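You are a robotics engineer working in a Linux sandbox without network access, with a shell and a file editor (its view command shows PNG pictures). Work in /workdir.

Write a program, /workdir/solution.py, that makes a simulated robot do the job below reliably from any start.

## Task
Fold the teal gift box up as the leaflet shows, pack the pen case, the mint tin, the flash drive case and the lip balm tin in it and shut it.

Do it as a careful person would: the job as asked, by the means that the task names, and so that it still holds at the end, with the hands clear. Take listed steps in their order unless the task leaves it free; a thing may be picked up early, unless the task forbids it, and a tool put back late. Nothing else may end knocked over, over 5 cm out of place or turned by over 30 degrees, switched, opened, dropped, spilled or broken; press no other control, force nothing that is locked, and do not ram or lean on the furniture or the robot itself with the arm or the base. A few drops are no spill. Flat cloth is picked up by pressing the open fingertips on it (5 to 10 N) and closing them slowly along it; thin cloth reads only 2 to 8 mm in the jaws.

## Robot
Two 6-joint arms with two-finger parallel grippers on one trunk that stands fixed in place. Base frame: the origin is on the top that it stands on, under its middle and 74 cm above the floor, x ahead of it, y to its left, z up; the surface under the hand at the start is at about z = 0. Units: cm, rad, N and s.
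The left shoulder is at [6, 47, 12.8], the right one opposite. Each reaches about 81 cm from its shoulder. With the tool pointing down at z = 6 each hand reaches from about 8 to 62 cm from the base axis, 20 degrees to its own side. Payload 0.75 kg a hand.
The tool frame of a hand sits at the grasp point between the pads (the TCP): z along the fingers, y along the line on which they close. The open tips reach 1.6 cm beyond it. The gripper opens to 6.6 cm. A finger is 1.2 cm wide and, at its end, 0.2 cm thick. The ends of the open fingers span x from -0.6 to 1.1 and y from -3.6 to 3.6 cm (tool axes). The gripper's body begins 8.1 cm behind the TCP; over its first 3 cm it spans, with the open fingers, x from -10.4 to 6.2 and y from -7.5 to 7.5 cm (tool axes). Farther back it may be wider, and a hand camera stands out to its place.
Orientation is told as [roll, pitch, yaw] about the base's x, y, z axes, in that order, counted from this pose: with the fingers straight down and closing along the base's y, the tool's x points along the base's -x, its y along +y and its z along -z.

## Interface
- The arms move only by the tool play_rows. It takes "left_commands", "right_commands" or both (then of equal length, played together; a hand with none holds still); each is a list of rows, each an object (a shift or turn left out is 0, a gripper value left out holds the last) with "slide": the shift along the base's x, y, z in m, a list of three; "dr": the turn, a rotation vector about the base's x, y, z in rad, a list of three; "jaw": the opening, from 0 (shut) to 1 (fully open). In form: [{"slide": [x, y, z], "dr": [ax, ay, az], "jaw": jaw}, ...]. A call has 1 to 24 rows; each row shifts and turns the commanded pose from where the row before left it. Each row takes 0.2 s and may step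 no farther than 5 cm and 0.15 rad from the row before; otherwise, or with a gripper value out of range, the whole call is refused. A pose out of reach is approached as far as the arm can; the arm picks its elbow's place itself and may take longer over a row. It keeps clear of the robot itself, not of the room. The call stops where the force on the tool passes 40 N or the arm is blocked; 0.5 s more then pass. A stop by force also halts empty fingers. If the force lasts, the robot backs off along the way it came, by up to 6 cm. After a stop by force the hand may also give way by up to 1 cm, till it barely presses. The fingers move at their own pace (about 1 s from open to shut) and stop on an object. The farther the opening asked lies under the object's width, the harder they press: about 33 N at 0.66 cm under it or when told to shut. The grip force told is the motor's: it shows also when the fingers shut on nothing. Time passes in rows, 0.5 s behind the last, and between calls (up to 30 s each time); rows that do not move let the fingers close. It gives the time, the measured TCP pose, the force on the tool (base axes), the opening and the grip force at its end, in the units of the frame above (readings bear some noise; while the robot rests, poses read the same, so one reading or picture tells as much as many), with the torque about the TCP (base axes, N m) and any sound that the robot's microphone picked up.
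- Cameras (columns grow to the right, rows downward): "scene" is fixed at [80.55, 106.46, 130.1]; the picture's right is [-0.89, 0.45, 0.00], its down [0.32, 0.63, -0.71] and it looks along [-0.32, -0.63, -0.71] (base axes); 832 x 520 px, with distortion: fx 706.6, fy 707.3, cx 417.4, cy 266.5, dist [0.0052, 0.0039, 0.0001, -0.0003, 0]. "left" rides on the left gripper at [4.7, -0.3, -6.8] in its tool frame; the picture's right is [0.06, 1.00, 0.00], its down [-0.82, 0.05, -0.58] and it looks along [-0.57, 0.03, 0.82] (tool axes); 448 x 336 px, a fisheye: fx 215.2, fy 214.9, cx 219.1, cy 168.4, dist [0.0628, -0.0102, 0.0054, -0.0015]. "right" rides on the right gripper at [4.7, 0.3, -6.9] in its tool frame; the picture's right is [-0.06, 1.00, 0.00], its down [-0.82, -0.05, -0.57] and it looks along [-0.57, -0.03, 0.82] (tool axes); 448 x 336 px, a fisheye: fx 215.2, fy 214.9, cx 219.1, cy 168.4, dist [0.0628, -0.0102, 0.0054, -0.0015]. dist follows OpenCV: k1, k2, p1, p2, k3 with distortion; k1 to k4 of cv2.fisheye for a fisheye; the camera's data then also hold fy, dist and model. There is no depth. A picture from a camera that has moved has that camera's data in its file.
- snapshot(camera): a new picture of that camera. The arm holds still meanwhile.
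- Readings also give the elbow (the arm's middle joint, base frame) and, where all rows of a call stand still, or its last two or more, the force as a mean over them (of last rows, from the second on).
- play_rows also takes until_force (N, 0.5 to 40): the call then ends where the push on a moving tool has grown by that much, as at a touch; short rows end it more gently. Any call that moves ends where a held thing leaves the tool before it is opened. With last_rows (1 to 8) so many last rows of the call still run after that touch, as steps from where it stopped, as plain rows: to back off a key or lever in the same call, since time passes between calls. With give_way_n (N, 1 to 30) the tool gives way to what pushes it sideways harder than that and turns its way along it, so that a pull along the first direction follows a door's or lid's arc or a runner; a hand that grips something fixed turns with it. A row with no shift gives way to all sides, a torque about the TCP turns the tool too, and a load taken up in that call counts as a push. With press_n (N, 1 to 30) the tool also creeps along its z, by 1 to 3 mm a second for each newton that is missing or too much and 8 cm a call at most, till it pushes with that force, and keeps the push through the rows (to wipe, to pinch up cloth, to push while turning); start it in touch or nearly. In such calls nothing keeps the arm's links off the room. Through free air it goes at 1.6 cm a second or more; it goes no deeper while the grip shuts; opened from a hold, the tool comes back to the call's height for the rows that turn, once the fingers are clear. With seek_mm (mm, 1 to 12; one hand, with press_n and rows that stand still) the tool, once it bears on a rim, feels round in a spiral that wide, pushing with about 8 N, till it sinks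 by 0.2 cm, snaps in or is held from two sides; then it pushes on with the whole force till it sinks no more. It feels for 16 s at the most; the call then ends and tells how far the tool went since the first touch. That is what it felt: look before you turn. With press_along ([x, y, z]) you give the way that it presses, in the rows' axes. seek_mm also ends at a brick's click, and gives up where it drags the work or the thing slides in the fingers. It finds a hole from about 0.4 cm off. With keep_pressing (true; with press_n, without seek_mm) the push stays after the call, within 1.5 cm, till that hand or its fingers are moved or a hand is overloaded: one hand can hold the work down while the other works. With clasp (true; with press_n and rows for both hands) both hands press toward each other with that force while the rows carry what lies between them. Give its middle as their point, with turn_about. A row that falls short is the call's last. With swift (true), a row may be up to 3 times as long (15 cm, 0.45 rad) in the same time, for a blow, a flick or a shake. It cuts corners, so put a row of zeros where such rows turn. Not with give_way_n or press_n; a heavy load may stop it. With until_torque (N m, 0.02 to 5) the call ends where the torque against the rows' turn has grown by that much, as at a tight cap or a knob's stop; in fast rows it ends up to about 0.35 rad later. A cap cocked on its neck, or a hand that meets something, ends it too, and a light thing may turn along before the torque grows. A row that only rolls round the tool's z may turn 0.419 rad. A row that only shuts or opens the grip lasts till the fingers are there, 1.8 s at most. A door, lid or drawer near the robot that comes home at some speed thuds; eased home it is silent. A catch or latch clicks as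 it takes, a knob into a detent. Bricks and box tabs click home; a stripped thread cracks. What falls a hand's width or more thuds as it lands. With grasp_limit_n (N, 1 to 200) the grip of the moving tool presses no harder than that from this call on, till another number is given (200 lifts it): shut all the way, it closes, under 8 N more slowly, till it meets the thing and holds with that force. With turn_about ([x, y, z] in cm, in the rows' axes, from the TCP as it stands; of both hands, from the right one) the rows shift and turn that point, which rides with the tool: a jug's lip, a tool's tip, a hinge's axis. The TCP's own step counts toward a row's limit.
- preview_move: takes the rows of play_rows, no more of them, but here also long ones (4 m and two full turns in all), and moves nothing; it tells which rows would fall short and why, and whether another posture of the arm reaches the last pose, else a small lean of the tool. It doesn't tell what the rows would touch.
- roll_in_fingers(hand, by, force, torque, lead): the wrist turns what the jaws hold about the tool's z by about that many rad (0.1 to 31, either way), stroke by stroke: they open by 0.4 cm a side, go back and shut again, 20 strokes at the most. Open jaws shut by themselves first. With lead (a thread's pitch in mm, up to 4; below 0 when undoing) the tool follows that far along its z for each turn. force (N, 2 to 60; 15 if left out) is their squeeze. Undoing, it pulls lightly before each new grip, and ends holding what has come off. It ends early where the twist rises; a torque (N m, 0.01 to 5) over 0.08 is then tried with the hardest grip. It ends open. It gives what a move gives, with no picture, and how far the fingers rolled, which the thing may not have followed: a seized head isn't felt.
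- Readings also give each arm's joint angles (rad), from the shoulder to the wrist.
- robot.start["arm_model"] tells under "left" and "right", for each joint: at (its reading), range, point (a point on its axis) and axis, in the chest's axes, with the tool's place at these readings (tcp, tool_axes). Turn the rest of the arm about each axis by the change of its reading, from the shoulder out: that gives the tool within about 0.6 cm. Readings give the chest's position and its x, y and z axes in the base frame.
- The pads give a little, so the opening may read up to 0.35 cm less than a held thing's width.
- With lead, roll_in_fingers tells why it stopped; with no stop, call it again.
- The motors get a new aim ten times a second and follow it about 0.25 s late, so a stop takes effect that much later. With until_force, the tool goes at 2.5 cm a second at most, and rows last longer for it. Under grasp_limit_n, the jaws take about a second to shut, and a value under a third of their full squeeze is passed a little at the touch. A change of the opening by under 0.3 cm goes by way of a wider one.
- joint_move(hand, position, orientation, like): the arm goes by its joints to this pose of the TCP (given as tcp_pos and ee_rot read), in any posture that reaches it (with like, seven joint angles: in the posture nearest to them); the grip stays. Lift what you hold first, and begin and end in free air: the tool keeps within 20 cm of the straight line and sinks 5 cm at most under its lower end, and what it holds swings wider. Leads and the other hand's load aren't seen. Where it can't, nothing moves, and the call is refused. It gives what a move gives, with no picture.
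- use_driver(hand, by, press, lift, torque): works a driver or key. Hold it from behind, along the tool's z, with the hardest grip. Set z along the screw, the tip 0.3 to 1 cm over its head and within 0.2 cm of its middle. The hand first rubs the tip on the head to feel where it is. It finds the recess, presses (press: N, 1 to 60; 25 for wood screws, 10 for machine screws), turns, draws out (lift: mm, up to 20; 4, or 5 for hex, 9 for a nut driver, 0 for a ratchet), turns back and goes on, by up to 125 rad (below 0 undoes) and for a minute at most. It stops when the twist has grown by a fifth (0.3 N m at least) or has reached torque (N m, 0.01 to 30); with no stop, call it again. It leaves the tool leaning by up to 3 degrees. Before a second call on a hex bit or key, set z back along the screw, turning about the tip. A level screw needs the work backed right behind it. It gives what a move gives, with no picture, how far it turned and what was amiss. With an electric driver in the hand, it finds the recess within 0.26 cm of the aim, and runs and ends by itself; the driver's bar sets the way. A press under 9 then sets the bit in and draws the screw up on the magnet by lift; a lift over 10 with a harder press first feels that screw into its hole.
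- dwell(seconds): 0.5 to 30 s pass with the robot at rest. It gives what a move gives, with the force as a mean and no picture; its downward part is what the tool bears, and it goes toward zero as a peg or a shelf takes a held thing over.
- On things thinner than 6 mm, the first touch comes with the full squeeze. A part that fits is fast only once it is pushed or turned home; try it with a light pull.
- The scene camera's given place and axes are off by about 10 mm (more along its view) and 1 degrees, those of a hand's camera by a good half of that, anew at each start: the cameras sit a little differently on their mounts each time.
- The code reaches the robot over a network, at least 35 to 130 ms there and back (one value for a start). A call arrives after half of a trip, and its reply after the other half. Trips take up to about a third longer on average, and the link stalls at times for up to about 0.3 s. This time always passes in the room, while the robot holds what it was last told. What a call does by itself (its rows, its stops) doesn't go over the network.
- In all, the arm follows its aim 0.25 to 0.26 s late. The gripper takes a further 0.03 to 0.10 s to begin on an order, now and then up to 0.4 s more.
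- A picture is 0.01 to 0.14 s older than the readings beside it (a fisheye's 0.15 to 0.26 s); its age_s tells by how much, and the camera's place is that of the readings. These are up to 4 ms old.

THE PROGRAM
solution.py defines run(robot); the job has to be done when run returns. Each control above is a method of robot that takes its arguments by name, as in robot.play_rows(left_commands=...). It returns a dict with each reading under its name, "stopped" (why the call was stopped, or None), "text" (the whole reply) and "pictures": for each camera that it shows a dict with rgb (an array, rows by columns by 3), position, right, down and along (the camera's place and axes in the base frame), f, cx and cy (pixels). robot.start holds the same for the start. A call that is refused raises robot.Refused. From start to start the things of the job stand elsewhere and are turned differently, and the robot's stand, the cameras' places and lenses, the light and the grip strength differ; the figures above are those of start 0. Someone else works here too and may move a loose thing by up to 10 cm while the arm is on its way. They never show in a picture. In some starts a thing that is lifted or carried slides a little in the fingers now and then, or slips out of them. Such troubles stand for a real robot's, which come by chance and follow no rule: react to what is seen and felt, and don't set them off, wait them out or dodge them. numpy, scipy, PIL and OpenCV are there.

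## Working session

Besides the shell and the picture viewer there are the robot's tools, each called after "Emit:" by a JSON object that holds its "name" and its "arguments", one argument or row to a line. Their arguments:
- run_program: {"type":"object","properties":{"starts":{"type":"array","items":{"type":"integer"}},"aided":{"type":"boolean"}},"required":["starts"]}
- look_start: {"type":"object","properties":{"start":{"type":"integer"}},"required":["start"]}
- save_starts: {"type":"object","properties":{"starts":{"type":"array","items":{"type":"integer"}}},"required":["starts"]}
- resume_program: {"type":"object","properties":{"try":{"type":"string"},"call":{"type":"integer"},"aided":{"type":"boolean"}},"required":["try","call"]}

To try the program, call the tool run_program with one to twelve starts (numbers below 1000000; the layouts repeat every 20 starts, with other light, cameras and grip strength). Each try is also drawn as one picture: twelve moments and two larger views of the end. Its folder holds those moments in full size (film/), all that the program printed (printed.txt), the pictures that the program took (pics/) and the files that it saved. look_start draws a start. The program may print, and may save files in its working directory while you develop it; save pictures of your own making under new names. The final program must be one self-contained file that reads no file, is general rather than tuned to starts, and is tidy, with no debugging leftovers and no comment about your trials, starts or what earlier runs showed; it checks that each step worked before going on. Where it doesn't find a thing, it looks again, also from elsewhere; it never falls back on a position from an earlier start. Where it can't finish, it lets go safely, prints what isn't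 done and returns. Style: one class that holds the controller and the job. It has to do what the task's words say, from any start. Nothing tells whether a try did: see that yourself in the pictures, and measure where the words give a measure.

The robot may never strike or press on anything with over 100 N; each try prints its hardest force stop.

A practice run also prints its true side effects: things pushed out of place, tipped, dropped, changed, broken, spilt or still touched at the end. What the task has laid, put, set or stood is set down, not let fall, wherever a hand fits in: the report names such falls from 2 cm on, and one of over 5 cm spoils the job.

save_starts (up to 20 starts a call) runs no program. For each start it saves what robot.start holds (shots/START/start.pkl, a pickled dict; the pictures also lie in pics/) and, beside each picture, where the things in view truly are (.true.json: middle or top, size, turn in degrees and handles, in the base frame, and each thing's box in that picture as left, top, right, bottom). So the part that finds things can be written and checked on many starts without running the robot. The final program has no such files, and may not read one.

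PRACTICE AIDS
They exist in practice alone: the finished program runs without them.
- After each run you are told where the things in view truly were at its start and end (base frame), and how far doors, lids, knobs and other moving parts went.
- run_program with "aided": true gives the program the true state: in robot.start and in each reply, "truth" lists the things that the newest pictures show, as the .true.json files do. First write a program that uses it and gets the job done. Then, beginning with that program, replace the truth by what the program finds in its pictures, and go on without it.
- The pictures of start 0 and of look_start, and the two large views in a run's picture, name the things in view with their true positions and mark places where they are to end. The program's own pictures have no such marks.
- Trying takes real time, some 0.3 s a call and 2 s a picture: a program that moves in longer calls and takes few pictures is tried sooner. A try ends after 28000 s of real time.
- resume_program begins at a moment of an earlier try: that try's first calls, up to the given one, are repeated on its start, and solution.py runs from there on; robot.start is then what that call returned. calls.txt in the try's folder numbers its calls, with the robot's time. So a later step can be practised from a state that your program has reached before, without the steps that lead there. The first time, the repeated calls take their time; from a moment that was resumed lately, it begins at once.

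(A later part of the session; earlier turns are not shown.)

```bash
cd /workdir && cat src/b_ctl.py
```

```text
class BoxPacker:
    """Holds the two-arm controller, what is known of the box, and the job."""

    def __init__(self, robot):
        self.robot, self.reading = robot, robot.start
        self.arms = {hand: self.new_arm(hand, k) for k, hand in enumerate(("left", "right"))}
        # One filter holds the box's place and heading, then the errors of both arms.
        self.state = np.zeros(3 + 2 * len(ARM_SIGMA))
        self.covariance = np.diag(np.r_[2, 2, 3, ARM_SIGMA, ARM_SIGMA] ** 2)
        self.angles = dict.fromkeys(NAMES, 0.0)
        self.doubt = dict.fromkeys(NAMES, 0.2)
        self.near, self.far = "right", "left"  # the hands on the box's -v and +v sides
        self.first_place = self.berth = self.held = None
        self.clicks = 0
        for hand in self.arms:
            self.read(hand)
            self.arms[hand].command = self.read_pose(hand)
            self.hold_here(hand)

    # ------------------------------------------------------------ arms

    def new_arm(self, hand, number):
        model, chest = self.reading["arm_model"][hand], np.array([0, 0, 12.8])
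        axes = np.array(model["axis"], float)[JOINTS]
        left, _, right = np.linalg.svd(np.array(model["tool_axes"]).T)
        first = 3 + number * len(ARM_SIGMA)
        return SimpleNamespace(
            at=np.array(model["at"])[JOINTS], axes=axes / np.linalg.norm(axes, axis=1)[:, None],
            points=np.array(model["point"])[JOINTS] + chest, tcp=np.array(model["tcp"]) + chest,
            tool=left @ right, limits=np.array(model["range"])[JOINTS], mount=None,
            errors=slice(first, first + len(ARM_SIGMA)), drift=np.zeros(6), trim=np.zeros(3))

    def call(self, control, **arguments):
        try:
            reply = getattr(self.robot, control)(**arguments)
        except self.robot.Refused as refusal:
            raise Trouble(f"{control} was refused: {refusal}") from None
        self.clicks += reply["text"].count("click")
        if control != "snapshot":
            self.reading = reply
            for hand in self.arms:
                self.read(hand)
        return reply

    def read_pose(self, hand):
        turned = Rotation.from_euler("xyz", self.reading[hand + "_ee_rot"]).as_matrix()
        return np.array(self.reading[hand + "_tcp_pos"], float), turned @ DOWN

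    def read(self, hand):
        arm = self.arms[hand]
        rough = np.array(self.reading[hand + "_joint angles"])[JOINTS]
        arm.q = inverse(lambda q: forward(arm, q), *self.read_pose(hand), rough)[0]
        arm.opening, arm.force = self.reading[hand + "_opening"], np.array(self.reading[hand + "_contact_force"])

    def hold_here(self, hand):
        """Plan on from where the arm has come to rest."""
        arm = self.arms[hand]
        arm.goal, arm.aim, arm.push, arm.trim = arm.q.copy(), arm.q.copy(), np.zeros(3), np.zeros(3)

    def box_frame(self, state=None):
        x, y, yaw = (self.state if state is None else state)[:3]
        return about(Z, yaw), np.array([x, y, 0])

    def tool_pose(self, hand, q=None, state=None):
        """The tool's true place, axes and Jacobian in the box's frame."""
        arm, (B, origin) = self.arms[hand], self.box_frame(state)
        p, R, J = actual(arm, arm.q if q is None else q, (self.state if state is None else state)[arm.errors])
        return (p - origin) @ B, B.T @ R, np.vstack([B.T @ J[:3], B.T @ J[3:]])

    def tip(self, hand, finger=0, q=None):
        """Where a fingertip (-1 or 1), or the point between them, is."""
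        p, R, _ = self.tool_pose(hand, q)
        return p + R @ (TIP + finger * self.arms[hand].opening / 2 * Y)

    def posture(self, hand, p, R):
        """Joint angles for a tool pose, with the wrist unflipped; None if out of reach."""
        arm, (B, origin) = self.arms[hand], self.box_frame()
        wrist = B @ (p - 20 * R[:, 2]) + origin - arm.points[1]
        waist, x_axis, way = np.arctan2(wrist[1], wrist[0]), B @ R[:, 0], arm.axes[0, 2]
        seed = np.array([way * waist, 0.3, 1.6, 0, 1.2, way * (waist - np.arctan2(-x_axis[1], -x_axis[0]))])
        q, miss = inverse(lambda q: self.tool_pose(hand, q), p, R, seed)
        q = (q + np.pi) % (2 * np.pi) - np.pi
        inside = (q > arm.limits[:, 0] + 0.08).all() and (q < arm.limits[:, 1] - 0.08).all()
        return q if miss < 0.05 and inside and q[2] > 0.3 and q[4] > 0.15 else None

    def clearance(self, hand, p, R):
        """How far a gripper's body stays off the table, the card, the pole and the other gripper."""
        body, (B, origin) = p + BODY @ R.T, self.box_frame()
        other, axes, _ = self.tool_pose("left" if hand == "right" else "right")
        around = (body @ B.T + origin)[:, :2]
        return min(body[:, 2].min(), cdist(body, edge_places(panel_frames(self.angles))[::3]).min() - 0.7,
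                   cdist(body, other + BODY @ axes.T).min() - 2,
                   (np.linalg.norm(around, axis=1) - np.where(body[:, 2] < 14, 4, 2.8)).min(),
                   np.linalg.norm(around - self.arms[hand].points[1, :2], axis=1).min() - 9)

    def ease(self, hand, poses):
        """How well an arm gets through tool poses (1 is at ease, under 0 strained), and its joint path."""
        arm, q, worst, path = self.arms[hand], self.posture(hand, *poses[0]), 1.0, []
        for p, R in poses if q is not None else []:
            q, miss = inverse(lambda a: self.tool_pose(hand, a), p, R, q)
            inside = min((q - arm.limits[:, 0]).min(), (arm.limits[:, 1] - q).min())
            worst = min(worst, (inside - 0.08) / 0.3, (q[2] - 0.4) / 0.6, (q[4] - 0.2) / 0.4,
                        (self.clearance(hand, p, R) - 0.7) / 1.5, 2 - 20 * miss)
            path.append(q)
        return (worst if path else -9), path

    def passes(self, hand, path):
        """Whether the robot's own preview lets an arm through a joint path."""
        arm = self.arms[hand]
        path = [*np.linspace(arm.goal, path[0], 5)[1:-1], *path]
        poses = [arm.command] + [forward(arm, q)[:2] for q in path]
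        rows = [{"slide": list((p - p0) / 100), "dr": list(turn_of(R @ R0.T))}
                for (p0, R0), (p, R) in zip(poses, poses[1:])]
        text = self.robot.preview_move(**{hand + "_commands": rows})["text"]
        self.note('preview', text[:200]) if 'every row is in reach' not in text else 0
        return "short by" not in text

    def choose(self, hand, options, poses_of):
        """The option, out of (cost, option) pairs, whose tool poses suit the arm best."""
        rated = []
        for cost, option in options:
            ease, path = self.ease(hand, poses_of(option))
            rated.append((ease - cost, option, path))
        rated.sort(key=lambda r: -r[0])
        for ease, option, path in rated[:8]:
            if ease > -0.8 and self.passes(hand, path):
                self.note('choose', round(ease, 2), option)
                return option
        raise Trouble(f"the {hand} hand cannot reach its work")

    def play(self, plans, trim=True, **options):
        """Play rows of (joint goal, push on the world, jaw), making up for sag and friction."""
        rows, source = {hand: [] for hand in plans}, []
        for k in range(max(map(len, plans.values()))):
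            steps = {}
            for hand, plan in plans.items():
                arm, (q, push, jaw) = self.arms[hand], plan[min(k, len(plan) - 1)]
                _, _, J, weight = forward(arm, q)
                arm.trim = arm.trim * np.exp(-np.linalg.norm(J[:3] @ (q - arm.goal)) / 8)
                aim = q + J[:3].T @ (self.box_frame()[0] @ push) / 100 / STIFFNESS
                moving = abs(aim - arm.aim) > np.radians(0.06)
                arm.drift = np.where(moving, np.sign(aim - arm.aim), arm.drift)
                arm.goal, arm.push, arm.aim = q, push, np.where(moving, aim, arm.aim)
                p, R = forward(arm, aim - SAG * weight + (FRICTION + LOAD_FRICTION * abs(weight)) * arm.drift)[:2]
                steps[hand] = (p + arm.trim - arm.command[0], turn_of(R @ arm.command[1].T), jaw)
                arm.command = (p + arm.trim, R)
            parts = 1 + int(max(max(np.linalg.norm(s[0]) / 4.9, np.linalg.norm(s[1]) / 0.148) for s in steps.values()))
            source += [k] * parts
            for hand, (shift, turned, jaw) in steps.items():
                row = {"slide": list(shift / 100 / parts), "dr": list(turned / parts)}
                rows[hand] += [row if jaw is None else dict(row, jaw=min(1.0, jaw / JAW))] * parts
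        pins = {hand: [(arm.goal, arm.push, None)] for hand, arm in self.arms.items() if arm.push.any()}
        for first in range(0, len(source), 24):
            part = {hand + "_commands": r[first:first + 24] for hand, r in rows.items()}
            reply = self.call("play_rows", **part, **options)
            if self.heed(reply):
                row = re.search(r"row (\d+)", reply["text"])
                k = source[min(first + int(row[1]) - 1, len(source) - 1) if row else first]
                self.note('go on', k, {h: a.force for h, a in self.arms.items()})
                return self.play({**pins, **{h: p[min(k, len(p) - 1):] for h, p in plans.items()}}, trim, **options)
        for hand in plans:
            arm = self.arms[hand]
            if trim and not arm.push.any():
                self.correct(arm)

    def correct(self, arm):
        """Learn from a free arm's miss: a small one is friction, the rest a shifted command."""
        (p, R), (goal, axes) = forward(arm, arm.q)[:2], forward(arm, arm.goal)[:2]
        miss, turned = goal - p, turn_of(R @ axes.T)
        trim = np.clip(arm.trim + 0.8 * miss, -0.25, 0.25)
        turned *= max(0.0, 1 - 0.004 / (np.linalg.norm(turned) + 1e-9))
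        arm.command = (arm.command[0] - (arm.trim + 0.8 * miss - trim), turn(turned) @ arm.command[1])
        arm.trim, arm.aim = trim, arm.q.copy()

    def heed(self, reply):
        """Work the commands out anew after a call that ended early; tells if only a hold was lost."""
        short = [hand for hand in self.arms if hand + " hand out of reach" in reply["text"]]
        for hand in self.arms if reply["stopped"] else short:
            arm = self.arms[hand]
            sag = 0 if reply["stopped"] else SAG * forward(arm, arm.q)[3]
            arm.command = forward(arm, arm.q - sag)[:2]
            self.hold_here(hand)
        if "left the tool" in (reply["stopped"] or ""):
            return True
        if reply["stopped"] or short:
            raise Trouble(f"a move ended early ({reply['stopped'] or 'out of reach'})")
        return False

    def line(self, hand, poses, step=2.5, jaw=None):
        """Rows that go straight through tool poses (place, axes, push)."""
        arm, plan = self.arms[hand], []
        q, (p0, R0, _), push0 = arm.goal, self.tool_pose(hand, arm.goal), arm.push
        for p, R, push in poses:
            turned, push = turn_of(R @ R0.T), np.zeros(3) if push is None else np.array(push, float)
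            count = 1 + int(max(np.linalg.norm(p - p0) / step, np.linalg.norm(turned) / 0.11))
            for t in np.arange(1, count + 1) / count:
                q, miss = inverse(lambda a: self.tool_pose(hand, a), p0 + t * (p - p0), turn(t * turned) @ R0, q)
                if miss > 0.5:
                    raise Trouble(f"the {hand} hand cannot reach its place")
                plan.append((q, push0 + t * (push - push0), jaw))
            p0, R0, push0 = p, R, push
        return plan

    def trace(self, hand, tips, R=None, finger=0, push=None, step=2.5, jaw=None, trim=True):
        """Lead a fingertip (-1 or 1), or the point between them, through places."""
        tips, arm = np.atleast_2d(tips), self.arms[hand]
        R = self.tool_pose(hand, arm.goal)[1] if R is None else R
        offset = R @ (TIP + finger * (arm.opening if jaw is None else min(jaw, JAW)) / 2 * Y)
        pushes = push if np.ndim(push) == 2 else [push] * len(tips)
        self.play({hand: self.line(hand, [(t - offset, R, f) for t, f in zip(tips, pushes)], step, jaw)}, trim)

    def grip(self, hand, opening, force=200):
        """Move the jaws to an opening, with a limit to their squeeze."""
        self.heed(self.call("play_rows", **{hand + "_commands": [{"jaw": min(1.0, opening / JAW)}]}, grasp_limit_n=force))

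    def feel(self, hand, at, R, finger, heights):
        """Lower a fingertip through heights till it bears on something; gives the height reached."""
        arm = self.arms[hand]
        for z in heights:
            before = self.tip(hand, finger)[2]
            self.trace(hand, (*at, z), R, finger, trim=False)
            now = self.tip(hand, finger)[2]
            if arm.force[2] > 11 or before - now < 0.05 and now - z > (0.1 if arm.force[2] > 4 else 0.7):
                return now
        raise Trouble(f"the {hand} hand felt no surface")

    def touch(self, hand, at, R, finger, height):
        """Set a fingertip down gently on a surface of known height; what is felt corrects the arm."""
        arm = self.arms[hand]
        self.trace(hand, [(*at, height + 0.9), (*at, height + 0.3)], R, finger, step=0.6, trim=False)
        felt, state = self.feel(hand, at, R, finger, height + np.arange(0.15, -1, -0.13)), self.state
        if felt > height + 0.55:
            raise Trouble(f"the {hand} hand met something on its way down")
        slope = np.zeros(len(state))
        for k in range(len(state))[arm.errors]:
            self.state = state + 1e-5 * np.eye(len(state))[k]
            slope[k] = (self.tip(hand, finger)[2] - felt) / 1e-5
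        self.covariance[arm.errors.start + 8, arm.errors.start + 8] += 0.08 ** 2
        gain = self.covariance @ slope / (slope @ self.covariance @ slope + 0.03 ** 2)
        self.state = state + gain * (height - felt)
        self.covariance -= np.outer(gain, slope @ self.covariance)
        self.note('touch', hand, round(felt - height, 2), arm.force)
        self.hold_here(hand)

    def rise(self, hand, height):
        """Rows that take the fingertips up to a height: straight, unless that is out of reach."""
        p, R, _ = self.tool_pose(hand, self.arms[hand].goal)
        up = max(0.0, height - (p + R @ TIP)[2])
        way = Z + (0.6 * self.homeward(hand) if self.posture(hand, p + up * Z, R) is None else 0)
        return self.line(hand, [(p + up * way, R, None)], 3.5)

    def homeward(self, hand, start=None):
        """The level way from a hand, or from a place, to the hand's shoulder."""
        B, origin = self.box_frame()
        way = ((self.arms[hand].points[1] - origin) @ B - (self.tip(hand) if start is None else start)) * [1, 1, 0]
        return way / np.linalg.norm(way)

    def flight(self, hand, tip, R, jaw=None, height=11):
        """Rows that rise, cross by the joints and come down with the fingertips' middle at a place."""
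        p = np.array(tip, float) - R @ TIP
        over = self.posture(hand, p + max(0.0, height - tip[2]) * Z, R)
        if over is None:
            raise Trouble(f"the {hand} hand cannot reach its place")
        plan = self.rise(hand, height)
        start = plan[-1][0]
        ends = np.array([self.tip(hand, q=start), self.tip(hand, q=over)])
        count = 1 + int(max(np.linalg.norm(ends[1] - ends[0]) / 3.5, abs(over - start).max() / 0.12))
        for t in np.arange(1, count + 1) / count:
            q = start + t * (over - start)
            at, axes, _ = self.tool_pose(hand, q)
            level = at + (np.interp(t, (0, 1), ends[:, 2]) - (at + axes @ TIP)[2]) * Z
            plan.append((inverse(lambda a: self.tool_pose(hand, a), level, axes, q)[0], np.zeros(3), jaw))
        drop = max(0.0, height - tip[2])
        for left in drop * np.linspace(1, 0, 1 + int(np.ceil(drop / 1.3)))[1:] ** 1.5:
            over = inverse(lambda q: self.tool_pose(hand, q), p + left * Z, R, over)[0]
            plan.append((over, np.zeros(3), jaw))
        return plan

    def fly(self, hand, tip, R, jaw=None, height=11):
        self.play({hand: self.flight(hand, tip, R, jaw, height)})

    def outlook(self, hand, tip, R, height):
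        """Rows that bring a hand to a place to look from, or as near to it as the arm reaches."""
        places = [tip + back * self.homeward(hand, tip) for back in range(0, 20, 3)]
        reached = (at for at in places if self.posture(hand, *tip_at((*at[:2], height), R)) is not None)
        return self.flight(hand, next(reached, places[-1]), R, JAW, height)

    def wait(self, seconds):
        self.call("dwell", seconds=seconds)

    def park(self, hand):
        """Swing a hand out to its own side by the joints; this also makes its command known."""
        arm = self.arms[hand]
        self.play({hand: self.rise(hand, 16)})
        place = np.array([30, np.sign(arm.points[1, 1]) * 44, 24])
        reply = self.call("joint_move", hand=hand, position=place.tolist(), orientation=[0, 0, 0],
                          like=[0, -0.2, 0, 1.6, 0, 1.7, 0])
        arm.command = (place, DOWN)
        self.hold_here(hand)
        self.heed(reply)

    # ------------------------------------------------------------ looking

    def picture(self, hand):
        """A hand camera's picture, with the camera's true place in the box's frame."""
        self.wait(0.5)
        arm, camera = self.arms[hand], self.call("snapshot", camera=hand)["pictures"][hand]
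        if arm.mount is None or arm.mount[1] < 0.8 and arm.opening > 6:
            p, R = self.read_pose(hand)
            mount = mount_from_fingers(carried(camera, R.T, -p @ R), arm.opening)
            if arm.mount is None or mount[1] > arm.mount[1]:
                arm.mount = mount
        return self.view(hand, camera["rgb"])

    def without_pole(self, camera):
        """The picture with the foot of the robot's pole, which may hide card, painted black like its other parts."""
        (B, origin), rgb = self.box_frame(), camera["rgb"].copy()
        foot = np.array([4.4 * heading(a) + z * Z for a in range(0, 360, 20) for z in (0, 5)])
        cv2.fillConvexPoly(rgb, cv2.convexHull(project(camera, (foot - origin) @ B).astype(np.int32)), 0)
        return dict(camera, rgb=rgb)

    def view(self, hand, rgb):
        p, R, _ = self.tool_pose(hand)
        return carried(dict(self.arms[hand].mount[0], rgb=rgb), R, p)

    def loosen(self, shift, yaw):
        """Allow for the box having moved."""
        self.covariance[:3, :3] += np.diag([shift, shift, yaw]) ** 2

    def expect(self, name, angle, doubt):
        self.angles[name], self.doubt[name] = angle, doubt

    def match(self, hand, camera, angles, doubt, thorough=False):
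        """Fit the box to a hand's picture; gives the filter's next values and the match's tally."""
        pivot, (_, R, _) = self.tip(hand), self.tool_pose(hand)
        H = np.zeros((6, len(self.state)))
        for k in [0, 1, 2, *range(len(self.state))[self.arms[hand].errors]]:
            p, turned, _ = self.tool_pose(hand, state=self.state + 1e-5 * np.eye(len(self.state))[k])
            H[:, k] = np.r_[p + turned @ TIP - pivot, turn_of(turned @ R.T)] / 1e-5
        covariance = self.covariance.copy()
        shifts = self.arms[hand].errors.start + np.arange(6, 9)
        covariance[shifts, shifts] += 0.07 ** 2
        spread = H @ covariance @ H.T + np.diag([0.04] * 3 + [0.005] * 3) ** 2
        prior = np.diag(np.r_[np.zeros(6), [doubt[n] for n in NAMES]] ** 2)
        prior[:6, :6] = spread
        x, _, in_view, matched = first = fit_box(camera, pivot, angles, prior)
        nudges = (X, -X, Y, -Y) if thorough and matched.sum() < 0.9 * in_view.sum() else ()
        starts = [np.r_[x[:3] + 0.4 * way, x[3:6], 0 * x[6:]] for way in nudges]
        fits = [first] + [fit_box(camera, pivot, angles, prior, start) for start in starts]
        x, after, in_view, matched = max(fits, key=lambda fit: 3 * fit[3].sum() - fit[2].sum())
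        gain = covariance @ H.T @ np.linalg.inv(spread)
        return SimpleNamespace(
            state=self.state + gain @ x[:6], covariance=covariance - gain @ (spread - after[:6, :6]) @ gain.T,
            angles={n: angles[n] + c for n, c in zip(NAMES, x[6:])},
            doubt={n: min(doubt[n], max(1.5, 2 * s)) for n, s in zip(NAMES, np.sqrt(np.diag(after))[6:])},
            astray={n for n, v, m in zip(NAMES, in_view @ CARRIES, matched @ CARRIES) if v >= 6 and m < 0.55 * v},
            score=3 * matched.sum() - in_view.sum(), share=matched.sum() / max(in_view.sum(), 32))

    def best_match(self, hand, camera, check):
        """The match, with other angles tried for panels to check or not seen where expected."""
        found = self.match(hand, camera, self.angles, self.doubt, thorough=True)
        for name in NAMES:
            if name in check or self.doubt[name] > 2 and name in found.astray:
                tries = [self.match(hand, camera, {**found.angles, name: a}, {**self.doubt, name: 8})
                         for a in range(-39 if "ear" in name else 5, 100, 22)
                         if name in check or abs(a - self.angles[name]) < 5 * self.doubt[name]]
                other = max((t for t in tries if name not in t.astray and t.doubt[name] < 6),
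                            key=lambda t: t.score, default=found)
                if other.score > found.score + (3 if name in check else 10):
                    found = other
        return found

    def look(self, hand, *check, slip=0.25):
        """Update the box's place, its hinges and the arm's errors from a hand's picture."""
        plain, before = self.picture(hand), self.state
        camera = self.without_pole(plain)
        self.loosen(slip, 3 * slip)
        found = self.best_match(hand, camera, check)
        if found.share < 0.62:
            x, y, yaw = search_box(camera, self.angles, np.zeros(3), (12, 40))[1]
            B, self.state = self.box_frame()[0], before.copy()
            self.state[:3] += B @ [x, y, 0] + yaw * Z
            self.loosen(1.0, 3.0)
            moved = self.best_match(hand, carried(camera, about(Z, -yaw), about(Z, -yaw) @ [-x, -y, 0]), check)
            found = moved if moved.share > found.share + 0.05 else found
        if found.share < 0.5:
            self.state = before
            raise Trouble(f"the {hand} hand's camera does not show the box as expected")
        self.state, self.covariance = found.state, found.covariance
        for name in set(NAMES) - found.astray:
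            self.expect(name, found.angles[name], found.doubt[name])
        return self.view(hand, plain["rgb"])
```

```bash
cd /workdir && cat src/c_job.py
```

```text
    # ------------------------------------------------------------ card

    def spot(self, name, at, angles=None, behind=0.0):
        """Where a point of the flat blank is with some hinges at other angles, or so far off its outer face."""
        R, shift = panel_frames({**self.angles, **(angles or {})})[name]
        return R @ [*at, CARD / 2 - behind] + shift

    def slope(self, name):
        """How steeply a panel stands."""
        return sum(self.angles[n] for n in NAMES if carried_by(name, n))

    def pin(self, hand, at, R, force=20):
        """Hold the box down with the open fingertips."""
        self.fly(hand, (*at, 1.5), R, JAW)
        self.touch(hand, at, R, 0, CARD + 0.5 * abs(R[2, 0]))
        self.play({hand: [(self.arms[hand].goal, -k * force * Z, None) for k in (0.5, 1)]})

    def stance(self, hand, name, places):
        """The place on a flat panel's hinge, and the way to hold the hand there, for folding it up."""
        axis = PANELS[name][2]
        out = np.array([-axis[1], axis[0], 0.0])
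        toward = np.degrees(np.arctan2(out[1], out[0]))

        def poses(option):
            hinge = self.spot(PANELS[name][0], option[0])
            axes = [leaning(toward, tilt, *option[1:]) for tilt in (8, 8, -10, -30, -48)]
            tips = hinge + np.array([3 * out + 8 * Z] + 4 * [1.5 * Z])
            return [(tip - R @ TIP, R) for tip, R in zip(tips, axes)]

        place, spin, aside = self.choose(hand, [
            (abs(aside) / 30 + 0.1 * k, (place, spin, aside))
            for k, place in enumerate(places) for spin in (0, 180) for aside in (0, -12, 12, -24, 24)], poses)
        return SimpleNamespace(
            out=out, outer=1 if spin else -1, corner=abs(np.sin(np.radians(aside))) / 2,
            axes=lambda tilt: leaning(toward, tilt, spin, aside),
            hinge=lambda: self.spot(PANELS[name][0], place) * [1, 1, 0])

    def lever(self, hand, name, st, span, inset, rim, last=-44):
        """Lift a panel: one fingertip presses behind its hinge, the other's pad tilts its far end up.

        The pad bears at a span from the hinge; on its way down it passes a rim (out, up). The squeeze
        is light, so that the pressing finger does not slide.
        """
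        arm, slope, gap = self.arms[hand], self.slope(name), min(JAW, span + inset + 0.7)
        first, snug = np.degrees(CARD / gap) + 0.3, span + inset / 2
        at = st.hinge() + (CARD + st.corner) * Z - inset * st.out
        wide = max(0.0, rim[0] + 0.5 + inset - gap) * st.out

        def pose(tilt, opening, shift=0, push=None):
            return at + shift - st.axes(tilt) @ (TIP - st.outer * opening / 2 * Y), st.axes(tilt), push

        self.trace(hand, [at + wide + (rim[1] + k) * Z for k in (1.5, -1) if rim[1] + k > 1],
                   st.axes(first), -st.outer, jaw=gap)
        self.touch(hand, at[:2], st.axes(first), -st.outer, at[2])
        self.play({hand: self.line(hand, [pose(first + 0.2, snug, 0, -2 * Z)], 0.2, snug)}, grasp_limit_n=16)
        self.rec(hand, 'P')
        for force in (12, 20):
            if arm.force[2] < 18:
                self.play({hand: [(arm.goal, -force * Z, None)]})
        self.grip(hand, 0, 7.5)
        self.rec(hand, 'G')
        at[:2] = self.tip(hand, -st.outer)[:2]
        tilts = np.r_[first - 1, first - 2.5, np.linspace(first - 4.5, last, 14)]
        pushes = [-np.interp(tilt, (last, -20), (19, 23)) * Z - 5 * st.out for tilt in tilts]
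        poses = [pose(tilt, arm.opening - 0.1, 0, push) for tilt, push in zip(tilts, pushes)]
        self.play({hand: self.line(hand, poses, jaw=0)}, grasp_limit_n=9)
        self.rec(hand, 'R')
        if arm.opening > span - 1.8:
            self.wait(8)
            self.expect(name, 0.55 * (slope - last), 8)
        tilt = -np.degrees(np.arcsin(st.outer * self.tool_pose(hand)[1][2, 1]))
        away = [pose(t, arm.opening, up * Z + out * st.out) for t, up, out in ((tilt, 0.5, 0.3), (tilt, 1.5, 0.5), (tilt / 2, 4, 0))]
        self.play({hand: self.line(hand, away, jaw=arm.opening + 1)}, grasp_limit_n=200)

    def crease(self, hand, name, st, width, last, hold, first=8):
        """Grip a raised panel and bend it well over, so that it springs back to about upright."""
        arm, R, slope = self.arms[hand], st.axes(first), self.slope(name)
        edge = width * np.cos(np.radians(slope)) + 0.5
        gap = edge + 0.3
        low = st.hinge() + (edge - gap / 2) * st.out + (0.2 + st.corner + gap / 2 * np.sin(np.radians(first))) * Z
        self.trace(hand, [low + k * Z for k in (width, 2, 0.8, 0)], R, jaw=gap, step=1, trim=False)
        axis = np.cross(Z, st.out)
        down = R[:, 2] - (R[:, 2] @ axis) * axis
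        for k in range(6):
            # The panel lifts the hand as the jaws straighten it; the hand follows it over the hinge.
            height = self.tip(hand)[2] + (k == 0)
            over = st.hinge() + (CARD / 2 + st.corner) * Z + down * (height - st.corner - CARD / 2) / down[2]
            self.hold_here(hand)
            self.play({hand: self.line(hand, [(over - R @ TIP, R, -6 * Z)], 0.6, 0)}, grasp_limit_n=200)
            if k and arm.force[2] < 13:
                break
        hinge, (p, axes, _) = self.tip(hand) - down * (self.tip(hand)[2] - CARD / 2) / down[2], self.tool_pose(hand)

        def pose(tilt, push=None):
            return hinge - st.axes(tilt) @ axes.T @ (hinge - p), st.axes(tilt), push

        self.play({hand: self.line(hand, [pose(t, -8 * Z) for t in np.linspace(first, last, 10)])})
        self.rec(hand, 'crease')
        held, rest = self.holds_card(hand), 0.57 * (90 - last)
        if held:
            self.wait(hold)
        self.play({hand: self.line(hand, [pose(t) for t in np.linspace(last, 90 - rest, 4)])}, False)
        self.let_go(hand)
        self.expect(name, rest if held else slope, 4 if held else 15)
        return held

    def holds_card(self, hand):
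        return 0.1 < self.arms[hand].opening < 0.6

    def sweep(self, hand, poses, step=2.5):
        """Go through tool poses with card in or against the fingers."""
        self.play({hand: self.line(hand, [(p, R, None) for p, R in poses], step)}, trim=False)

    def let_go(self, hand):
        """Open a little and draw the fingers out along the tool."""
        self.grip(hand, self.arms[hand].opening + 2)
        self.trace(hand, self.tip(hand) - 4.5 * self.tool_pose(hand)[1][:, 2])

    def fold_up(self, hand, name, places, width, inset=1.2, last=-41, hold=15):
        """Fold a flat panel up with one hand; gives the stance that it took."""
        st = self.stance(hand, name, places)
        for attempt in range(14):
            over = st.hinge() + width / 2 * st.out + (2.5 + width * np.sin(np.radians(self.slope(name)))) * Z
            self.fly(hand, over, st.axes(4), 6, 5 if np.linalg.norm((self.tip(hand) - over)[:2]) < 5 else 9)
            self.look(hand, *[name] * (attempt > 0), slip=2)
            if self.slope(name) > 0.5 * (90 - last):
                return st
            if self.adrift() > 2.2:
                self.slide(*self.berth)
                st = self.stance(hand, name, places)
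            elif self.slope(name) < (18 if width > 4 else 33):
                rim = width * heading(self.slope(name))[:2]
                self.lever(hand, name, st, rim[0], inset, rim)
            elif self.crease(hand, name, st, width, last, hold):
                return st
        raise Trouble(f"the {name} does not come up")

    def spanning(self, hand, st, stages, push=None):
        """Rows that put the two fingertips at (outer, inner) places, stage by stage."""
        arm, plan = self.arms[hand], []
        start = arm.goal, arm.push
        for outer, inner in stages:
            gap = outer - inner
            jaw, R = np.linalg.norm(gap), st.axes(-np.degrees(np.arctan2(gap[2], gap @ st.out)))
            plan += self.line(hand, [((outer + inner) / 2 - R @ TIP, R, push)], 0.6, jaw)
            arm.goal, arm.push = plan[-1][:2]
        arm.goal, arm.push = start
        return plan

    def flatten(self, hand, name, st, width, last=166):
        """Press a raised panel down onto its parent, so that it springs back to just past upright."""
        arm, radius = self.arms[hand], width - 0.9
        inner = st.hinge() - (width + 0.6) * st.out + (CARD + st.corner) * Z

        def outer(angle):
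            c, s, _ = heading(angle)
            return st.hinge() + (radius * c + CARD / 2 * s) * st.out + (radius * s + CARD / 2 * (1 - c) + st.corner) * Z

        R = st.axes(-20)
        self.trace(hand, inner + 4.5 * Z, R, -st.outer, jaw=JAW)
        self.touch(hand, inner[:2], R, -st.outer, inner[2])
        inner[2] = self.tip(hand, -st.outer)[2]
        self.expect(name, 0.58 * last, 8)
        self.play({hand: [(arm.goal, -14 * Z, None)]})
        for angle in (80, 102, 122, 138, 152, last):
            self.play({hand: self.spanning(hand, st, [(outer(angle), inner)], -16 * Z)})
        self.rec(hand, 'flat')
        self.wait(8)
        self.play({hand: self.spanning(hand, st, [(outer(a), inner) for a in (138, 102, 70)], -8 * Z)})
        self.trace(hand, self.tip(hand) + 5 * Z)

    def astride(self, name, at, way, angles=None, above=0.0):
        """The tool's pose with the fingers either side of a panel, or drawn back from it."""
        toward = 180 if name == "flap" else 90 * np.sign(at[1])
        R = panel_frames({**self.angles, **(angles or {})})[name][0] @ leaning(toward, 90, *way)
        return self.spot(name, at, angles) - R @ (TIP + above * Z), R

    def clasp(self, hand, name, at, way, slip):
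        """Grip a standing panel from above."""
        p, R = self.astride(name, at, way, above=5.5)
        self.fly(hand, p + R @ TIP, R, 4.4, 9)
        self.look(hand, slip=slip)
        self.take_hold(hand, name, at, way)

    def take_hold(self, hand, name, at, way):
        self.play({hand: self.line(hand, [(*self.astride(name, at, way, above=a), None) for a in (3.5, 1, 0)], 1.2)})
        self.grip(hand, 0)
        self.rec(hand, 'clasp', name)
        if not self.holds_card(hand):
            raise Trouble(f"the {hand} hand missed the {name}")

    def hold_side(self, hand, name, end):
        """Grip a side wall in its middle (0) or toward an end (-1 or 1), leaning that way to leave room."""
        at = (3 * end, 11.6 if "+" in name else -11.6)
        way = self.choose(hand, [(0.3 + end * self.astride(name, at, way)[1][0, 2], way) for _, way in ways(15)],
                          lambda way: [self.astride(name, at, way, above=a) for a in (7, 0)])
        self.clasp(hand, name, at, way, slip=1.5)

    def press_over(self, hand, name, last=160):
        """Push a raised side wall nearly flat, so that it springs back to upright."""
        sign = 1 if "+" in name else -1

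        def poses(way, angles, behind=CARD / 2):
            R = leaning(90 * sign, *way)
            finger = TIP + (1 if way[1] else -1) * 2.5 * Y
            return [(self.spot(name, (0, 13.1 * sign), {name: a}, behind) - R @ finger, R) for a in angles]

        way = self.choose(
            hand, [(abs(aside) / 40 + abs(tilt - 30) / 40, (tilt, spin, aside))
                   for tilt in (20, 30) for spin in (0, 180) for aside in (0, -15, 15)],
            lambda way: poses(way, (60, 110, last)))
        p, R = poses(way, [self.angles[name] - 8], 1.0)[0]
        self.fly(hand, p + R @ TIP + 3 * Z, R, 5, 9)
        self.look(hand)
        arc = poses(way, [self.angles[name] - 8], 1.0) + poses(way, np.linspace(self.angles[name], last - 24, 8))
        self.sweep(hand, arc, 1.0)
        for pose in poses(way, last - np.array([16, 10, 5, 0])):
            if np.linalg.norm(self.arms[hand].force) < 28:
                self.play({hand: self.line(hand, [(*pose, -5 * Z)])}, False)
            self.wait(2.5)
            self.rec(hand, 'over')
        self.sweep(hand, poses(way, np.linspace(last, 80, 7)), 1.0)
        self.trace(hand, self.tip(hand) + 4 * Z)
        self.rec(hand, 'rest')
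        self.expect(name, 90, 2)
        for ear in ("front ear" + name[-1], "back ear" + name[-1]):
            self.expect(ear, self.angles[ear] - 18, 10)

    def fold_ear(self, hand, name, top=158):
        """Grip an ear and turn it well over about its hinge."""
        hinge = PANELS[name][1][0]
        at, rest = (hinge + 3.7 * np.sign(hinge), 12.6 if "+" in name else -12.6), 0.57 * top
        way = self.choose(
            hand, ways(24), lambda way: [self.astride(name, at, way, above=6)]
            + [self.astride(name, at, way, {name: a}) for a in np.linspace(self.angles[name], top, 10)])
        self.clasp(hand, name, at, way, slip=0.5)
        self.sweep(hand, [self.astride(name, at, way, {name: a}) for a in np.linspace(self.angles[name], top, 14)])
        self.rec(hand, 'ear')
        held = self.holds_card(hand)
        self.wait(5)
        self.sweep(hand, [self.astride(name, at, way, {name: a}) for a in np.linspace(top, rest, 6)])
        self.let_go(hand)
        self.rec(hand, 'rest')
        self.expect(name, rest, 5)
        if not held:
            raise Trouble(f"the {name} slipped from the fingers")
```

```bash
cd /workdir && cat src/d_job.py
```

```text
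    # ------------------------------------------------------------ folding

    def locate(self, *unsure):
        """Find the box in the scene's picture, then measure it and the arms with the hands' cameras."""
        for hand in self.arms:
            self.park(hand)
        camera = self.call("snapshot", camera="scene")["pictures"]["scene"]
        guess, spans = (np.array([22, 0, 0]), (30, 180)) if self.first_place is None else (self.state[:3], (14, 32))
        shapes = [{**self.angles, **dict(zip(("back", "lid", "flap"), rest))} for rest in LID_RESTS if "lid" in unsure]
        (_, place), self.angles = max(((search_box(camera, angles, guess, spans), angles)
                                       for angles in shapes or [self.angles]), key=lambda found: found[0][0])
        self.state[:3] = place
        self.loosen(2, 3)
        self.near, self.far = ("right", "left") if self.box_frame()[0][1, 1] > 0 else ("left", "right")
        near, far = self.near, self.far
        self.doubt.update(dict.fromkeys(unsure, 10))
        views = [((0, -15, 14), leaning(-90, 15), (0, 15, 14), leaning(90, 25, 180), 14)]
        if self.first_place is None:
            views.append(((3, -11, 7), leaning(-90, 15, 70), (2, 14, 7), leaning(90, 25, 240), 8))
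        for near_tip, near_axes, far_tip, far_axes, height in views:
            self.play({near: self.outlook(near, near_tip, near_axes, height),
                       far: self.outlook(far, far_tip, far_axes, height)})
            self.look(near, *unsure)
            self.look(far, *unsure)
        if self.first_place is None:
            self.first_place = self.state[:2].copy()
            self.berth = self.state[0], abs(self.state[1])

    def sides(self):
        self.park(self.far)
        for name, v in (("side-", -9.65), ("side+", 9.65)):
            if self.angles[name] < 65:
                self.fold_up(self.near, name, [(u, v) for u in (0, 3, -3)], 4.7)

    def ears(self, sign):
        """Set one side wall upright and turn its ears in, while the other hand holds the other wall."""
        hand, holder, other = (self.far, self.near, "-") if sign == "+" else (self.near, self.far, "+")
        ears = ["back ear" + sign, "front ear" + sign]
        if sign == "+":
            ahead = max(24.5, self.first_place[0] + 1.5)
            self.slide(ahead, 20.3 - 0.36 * ahead)
        view = ((0, 11, 11), leaning(90, 25, -90)) if sign == "+" else ((0, -11, 11), leaning(-90, 15, -90))
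        for top in (158, 162, 166):
            for ear, end in zip(ears, (1, -1)):
                if self.angles[ear] < 86:
                    self.hold_side(holder, "side" + other, end)
                    if self.angles["side" + sign] < 84:
                        self.press_over(hand, "side" + sign)
                    self.fold_ear(hand, ear, top)
                    self.let_go(holder)
                    self.fly(hand, *view, JAW)
                    self.look(hand, ear, slip=1)
            if min(self.angles[ear] for ear in ears) >= 86:
                return
        raise Trouble("the ears do not stay turned in")

    def front(self):
        """Crease the inner wall, then lift the front wall off the table."""
        near = self.near
        self.slide(self.first_place[0] + 4.5, 16)
        if self.angles["inner"] < 65:
            self.fold_up(near, "inner", [(12.5, 0), (12.5, -1.5)], 4.45, 0.4)

        def rim():
            return self.spot("inner", (16.95, 0))[[0, 2]] - [7.15, 0]

        for attempt in range(10):
            if self.adrift() > 2.2:
                self.slide(*self.berth)
            st = self.stance(near, "front", [(7.15, 0)])
            self.fly(near, st.hinge() + 3.3 * X + (rim()[1] + 2) * Z, st.axes(4), JAW, 9)
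            self.look(near, *["front"] * (attempt > 0), slip=2)
            if self.angles["front"] > 20:
                return
            self.lever(near, "front", st, self.spot("top", (12.5, 0))[0] - 7, 0.3, rim())
        raise Trouble("the front wall does not come up")

    def to_berth(self):
        """The shift and turn that bring the box to its berth; it can be turned square only by a wall."""
        (ahead, aside), side = self.berth, np.sign(self.arms[self.near].points[1, 1])
        square = 90 - (self.state[2] + 90) % 180 if self.angles["side-"] > 65 else 0
        return np.array([ahead - self.state[0], side * aside - self.state[1], square])

    def adrift(self):
        """How far the box is from its berth; under 1 it is well placed."""
        way = self.to_berth()
        return max(np.linalg.norm(way[:2]) / 1.5, abs(way[2]) / 3.5)

    def slide(self, ahead, aside):
        """Draw the empty box to a new berth, so far ahead of the robot and so far toward the near hand."""
        near, R, self.berth = self.near, leaning(-90, 8, -90), (ahead, aside)
        self.park(self.far)
        for count in range(5):
            self.fly(near, (0, -2, 9), R, JAW, 9 if count else 11)
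            self.look(near, slip=2)
            if self.adrift() < 1 + 0.2 * count:
                return
            if self.angles["side-"] > 65:
                self.hold_side(near, "side-", 0)
            else:
                self.pin(near, (0, 0), R, force=10)
            way, (p, axes, _) = self.to_berth(), self.tool_pose(near, self.arms[near].goal)
            shift, turned = np.array([*way[:2], 0]) @ self.box_frame()[0], about(Z, way[2])
            self.play({near: self.line(near, [(turned @ p + shift, turned @ axes, self.arms[near].push)], 1.0)})
            self.state[:3] += way
            self.let_go(near)
        raise Trouble("the box does not follow the hand")

    def make_room(self):
        """Have the box where the near hand gets at all of its lid, and that clear of the leaflet."""
        self.berth = max(30, self.first_place[0] + 4.5), 16
        if self.adrift() > 1.2:
            self.slide(*self.berth)
        self.park(self.far)

    def roll(self):
        """Stand the front wall up, roll the inner wall over the ears and press its tabs into their slots."""
        near, far, clicks = self.near, self.far, self.clicks
        self.make_room()
        if self.angles["top"] < 70 or self.angles["front"] < 80:
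            self.fly(near, (15, -10, 11), leaning(0, 15))
            self.fly(far, (-3, 3, 10), leaning(125, 31, -90), JAW)
            self.look(far)
            self.pin(far, (-3, 0.5), leaning(125, 31, -90))
            self.tuck_inner()
            self.trace(far, self.tip(far) + 8 * Z)
            self.press_tabs()
            self.hold_here(near)
            self.grip(near, JAW)
            self.trace(near, self.tip(near) + 7 * Z)
            if self.clicks == clicks:
                for name, angle in (("front", 55), ("top", 40), ("inner", 80)):
                    self.expect(name, angle, 15)
                raise Trouble("the tabs did not click home")
        for name, angle in (("front", 89.5), ("top", 79), ("inner", 100), ("front ear+", 90), ("front ear-", 90)):
            self.expect(name, angle, 0.3)
        for name in ("side+", "side-"):
            self.expect(name, 90, 1)

    def tuck_inner(self):
        """One finger lifts the front wall; the other then folds the inner wall down behind it."""
        near, v = self.near, -2.0

        def pose(tip, tilt, way):
            R = leaning(0, tilt, *way)
            return tip - R @ (TIP + JAW / 2 * Y), R

        def front(angle):
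            return self.spot("front", (10.9, v), {"front": angle}, 0.2)

        way = self.choose(near, ways(30, [180]), lambda way: [pose(np.array([13, v, z]), 42, way) for z in (8, 1.4)]
                          + [pose(front(90) - z * Z, tilt, way) for tilt, z in ((42, 0), (20, 0), (0, 2))])
        st = SimpleNamespace(out=X, axes=lambda tilt: leaning(0, tilt, *way))
        p, R = pose(np.array([14, v, 7]), 42, way)
        self.fly(near, p + R @ TIP, R, JAW)
        self.look(near)
        knee = self.spot("top", (12.5, v))
        tips = [knee + (1.2, 0, 1), knee + (1.0, 0, -1), *map(front, np.linspace(self.angles["front"] + 5, 92, 7))]
        self.sweep(near, [pose(tip, 42, way) for tip in tips], 0.8)
        self.rec(near, 'up')
        for top, inner, tilt in ((0, 62, 42), (3, 85, 30), (6, 105, 16), (9, 122, 6), (14, 136, 0), (40, 126, 0), (75, 102, 0)):
            tip = self.spot("inner", (16.1, v), {"front": 90, "top": top, "inner": inner}, CARD / 2)
            outer = np.array([7.25, v, tip[2] - (7.25 - tip[0]) * np.tan(np.radians(tilt))])
            self.play({near: self.spanning(near, st, [(outer, tip)], (-3, 0, -8 * (inner > 70)))}, trim=False)
        self.grip(near, 0)
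        self.hold_here(near)
        self.play({near: [(self.arms[near].goal, -6 * Z, None)]})
        self.rec(near, 'pinched')
        if not 0.5 < self.arms[near].opening < 1.6:
            raise Trouble("the inner wall did not fold down behind the front wall")
        for name, angle in (("front", 90), ("top", 58), ("inner", 122)):
            self.expect(name, angle, 6)

    def press_tabs(self):
        """Press on the rolled wall's top while the near hand guides it loosely, until the tabs click."""
        near, far, at, clicks = self.near, self.far, np.array([6.65, 6.0, 0]), self.clicks
        lean = self.choose(far, [(tilt / 100 + cost, (90, tilt, *way)) for tilt in (20, 30, 40) for cost, way in ways(12)],
                           lambda lean: [tip_at(at + z * Z, leaning(*lean)) for z in (9, 5)])
        R = leaning(*lean)
        self.fly(far, at + 7.5 * Z, R, 5, 8)
        self.look(far, slip=1)
        for gap in (0.93, 1.05, 0.85):
            self.grip(near, gap, 12)
            self.trace(far, [at + z * Z for z in (6.2, 5.8, 5.5)], R, trim=False, step=0.5, jaw=0)
            for force in (10, 20, 28, 33, 38, 42):
                if self.clicks == clicks and np.linalg.norm(self.arms[far].force) < 31:
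                    self.trace(far, at + 5.3 * Z, R, push=force * np.array([0, -0.2, -1]), trim=False)
                    self.wait(3)
                    self.rec(far, 'press', force, self.arms[near].opening)
            self.trace(far, at + 6.5 * Z, R, step=0.6)
            if self.clicks > clicks:
                break
            self.grip(near, 0)
        self.trace(far, at + (0, 2, 9), R)

    def wing(self, sign):
        name, v = "wing" + sign, 9.25 if sign == "+" else -9.25
        self.make_room()
        st = self.fold_up(self.near, name, [(u, v) for u in (-19.7, -18)], 3.65, hold=0.5)
        self.look(self.near, slip=2)
        for last in (166, 170, 174):
            if self.angles[name] < 90:
                self.flatten(self.near, name, st, 3.65, last)
                self.fly(self.near, st.hinge() - 4 * st.out + 9 * Z, st.axes(0), JAW, 8)
                self.look(self.near, name, slip=1)
        if self.angles[name] < 88:
            raise Trouble("a wing of the lid does not stay up")

    def flap(self):
        """The flap is bent only half over: its spring is what holds the lid shut."""
        self.make_room()
        self.fold_up(self.near, "flap", [(-25.2, v) for v in (0, -2)], 3.8, last=-20, hold=6)

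    def hold_rim(self):
        """Hold the box down by the top of its far side wall, out of the lid's way."""
        far, at = self.far, np.array([3.9, 8.7, 4.4])
        R = leaning(*self.choose(far, [(abs(tilt - 48) / 15, (90, tilt, -90)) for tilt in (36, 42, 48)],
                                 lambda lean: [tip_at(at + z * Z, leaning(*lean)) for z in (5, 0)]))
        self.fly(far, at + (0, -3, 6), R, JAW)
        self.look(far, slip=2)
        self.trace(far, [at + z * Z for z in (2, 1.2, 0.7, 0.2)], R, step=0.8, trim=False, jaw=4)
        self.hold_here(far)
        self.play({far: [(self.arms[far].goal, force * np.array([0, -0.2, -1]), None) for force in (8, 16)]})
        self.rec(far, 'rim', self.tip(far))
        if self.tip(far)[2] < 4:
            raise Trouble("the hand missed the box's rim")

    def raise_back(self):
        """Lift the lid by its flap until the back wall stands; it then rests half open."""
        near, far, at = self.near, self.far, (-26.6, 3)
        if self.angles["back"] > 30:
            return

        def arc(way, first, last, count):
            return [self.astride("flap", at, way, {"back": a, "lid": min(8, a / 3)}) for a in np.linspace(first, last, count)]

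        self.make_room()
        self.fly(near, (-22, -6, 12), leaning(-90, 10))
        self.hold_rim()
        way = self.choose(near, ways(30), lambda way: [self.astride("flap", at, way, above=6)] + arc(way, 0, 86, 5))
        R = self.astride("flap", at, way)[1]
        self.fly(near, (-19, 0, 10), R, JAW)
        self.look(near, slip=0.5)
        self.trace(near, self.spot("flap", at) + 5 * Z, R, jaw=3.5)
        self.take_hold(near, "flap", at, way)
        self.sweep(near, arc(way, self.angles["back"], 86, 16))
        self.rec(near, 'up')
        self.wait(5)
        self.sweep(near, arc(way, 86, 42, 7))
        self.let_go(near)
        self.expect("back", 42, 6)
        self.expect("lid", 0, 2)
        self.trace(far, self.tip(far) + (0, -3, 6))
        self.look(far, "back")
        if self.angles["back"] < 30:
            raise Trouble("the back wall did not come up")
        self.trace(near, self.tip(near) + (0, -14, 0))

    def stop_behind(self):
        """Set the far hand's shut fingers behind the back wall, to keep the box from sliding back."""
        far, at = self.far, np.array([-7.85, 2.5, 3.0])
        R = leaning(*self.choose(
            far, [((150 - toward) / 100 + (38 - tilt) / 40, (toward, tilt, -90)) for toward in (120, 135, 150) for tilt in (30, 38)],
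            lambda lean: [tip_at(at + shift, leaning(*lean)) for shift in (np.array([-3, 0, 4]), 0)]))
        self.trace(far, [self.tip(far) + (0, 0.3, 1.5), self.tip(far) + (0, 5, 5)], step=1)
        self.fly(far, (-11, 15, 10), R, JAW, 10)
        self.trace(far, at + (-4, 2, 6), R)
        self.look(far, slip=1)
        self.trace(far, [at + (-3, 0, 3), at - X], R, jaw=0, step=1)
        self.trace(far, at, R, step=0.4)

    def nudge(self, aside):
        """Push the packed box by its far wall until it stands so far toward the near hand."""
        far, R = self.far, leaning(90, 24, -90)
        way = aside - abs(self.state[1])
        if way > 2:
            self.park(self.near)
            self.fly(far, (0, 11.5, 9), R, JAW)
            self.look(far, slip=1.5)
            self.trace(far, [(0, 11.5, 3), (0, 10.3 - way, 3)], R, step=1)
            self.state[:2] -= way * self.box_frame()[0][:2, 1]
            self.trace(far, [(0, 11.5, 4), (0, 11.5, 9)], R)

    def shut(self):
        """One finger pushes the lid over from behind; the other tucks the flap in behind the front wall."""
        near, far, v = self.near, self.far, 1.5
        if self.is_shut():
            return
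        self.nudge(14.5)
        self.hold_rim()

        def behind(back, lid):
            if back + lid < 90:
                return self.spot("lid", (-25.2, v), {"back": back, "lid": lid}) - (0.2, 0, 2.8)
            return self.spot("lid", (-22.4, v), {"back": back, "lid": lid}, 0.2)

        def pose(tip, tilt, way):
            R = leaning(0, tilt, *way)
            return tip - R @ (TIP + JAW / 2 * Y), R

        def pinch(lid, outer, push):
            self.play({near: self.spanning(near, st, [(outer, behind(90, lid))], push)}, trim=False)
            self.rec(near, lid)

        bent = min(self.angles["lid"], 52)
        tips = [behind(back, self.angles["lid"]) for back in np.linspace(self.angles["back"], 90, 7)]
        tips = [tips[0] - 1.5 * X, *tips, *(behind(90, lid) for lid in np.linspace(bent, 52, 6))]
        way = self.choose(near, ways(12, [0]), lambda way: [pose(tip, 0, way) for tip in tips[::3]])
        st = SimpleNamespace(out=X, axes=lambda tilt: leaning(0, tilt, *way))
        p, R = pose(tips[0], 0, way)
        self.fly(near, p + R @ TIP, R, JAW, 21)
        self.expect("back", 90, 0.5)
        self.expect("lid", 50, 6)
        self.sweep(near, [pose(tip, 0, way) for tip in tips], 1.2)
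        self.rec(near, 'half')
        self.stop_behind()
        for lid, flap in ((58, 55), (60, 75), (62, 92), (65, 104)):
            pinch(lid, self.spot("flap", (-28.3, v), {"lid": lid, "flap": flap}, CARD / 2), ((55 - flap) / 12, 0, -3))
        for lid, u, z in ((69, 5.6, 6.5), (73, 5.5, 5.9), (76, 5.6, 5.9)):
            pinch(lid, np.array([u, v, z]), (-4, 0, -4))
        for lid, u in ((79, 6.2), (83, 6.6), (87, 7.0), (90, 7.0)):
            if self.arms[near].force[2] < 20:
                pinch(lid, np.array([u, v, 5.8]), -5 * Z)
        self.play({near: [(self.arms[near].goal, -8 * Z, None)]})
        self.trace(far, [self.tip(far) + (-2, 0, 2), self.tip(far) + (-3, 6, 7)])
        self.wait(5)
        self.trace(near, self.tip(near) + 8 * Z, step=0.6)
        self.wait(10)
        self.locate("back", "lid")
        if not self.is_shut():
            raise Trouble("the lid did not stay shut")

    def is_shut(self):
        return self.slope("lid") > 173
```

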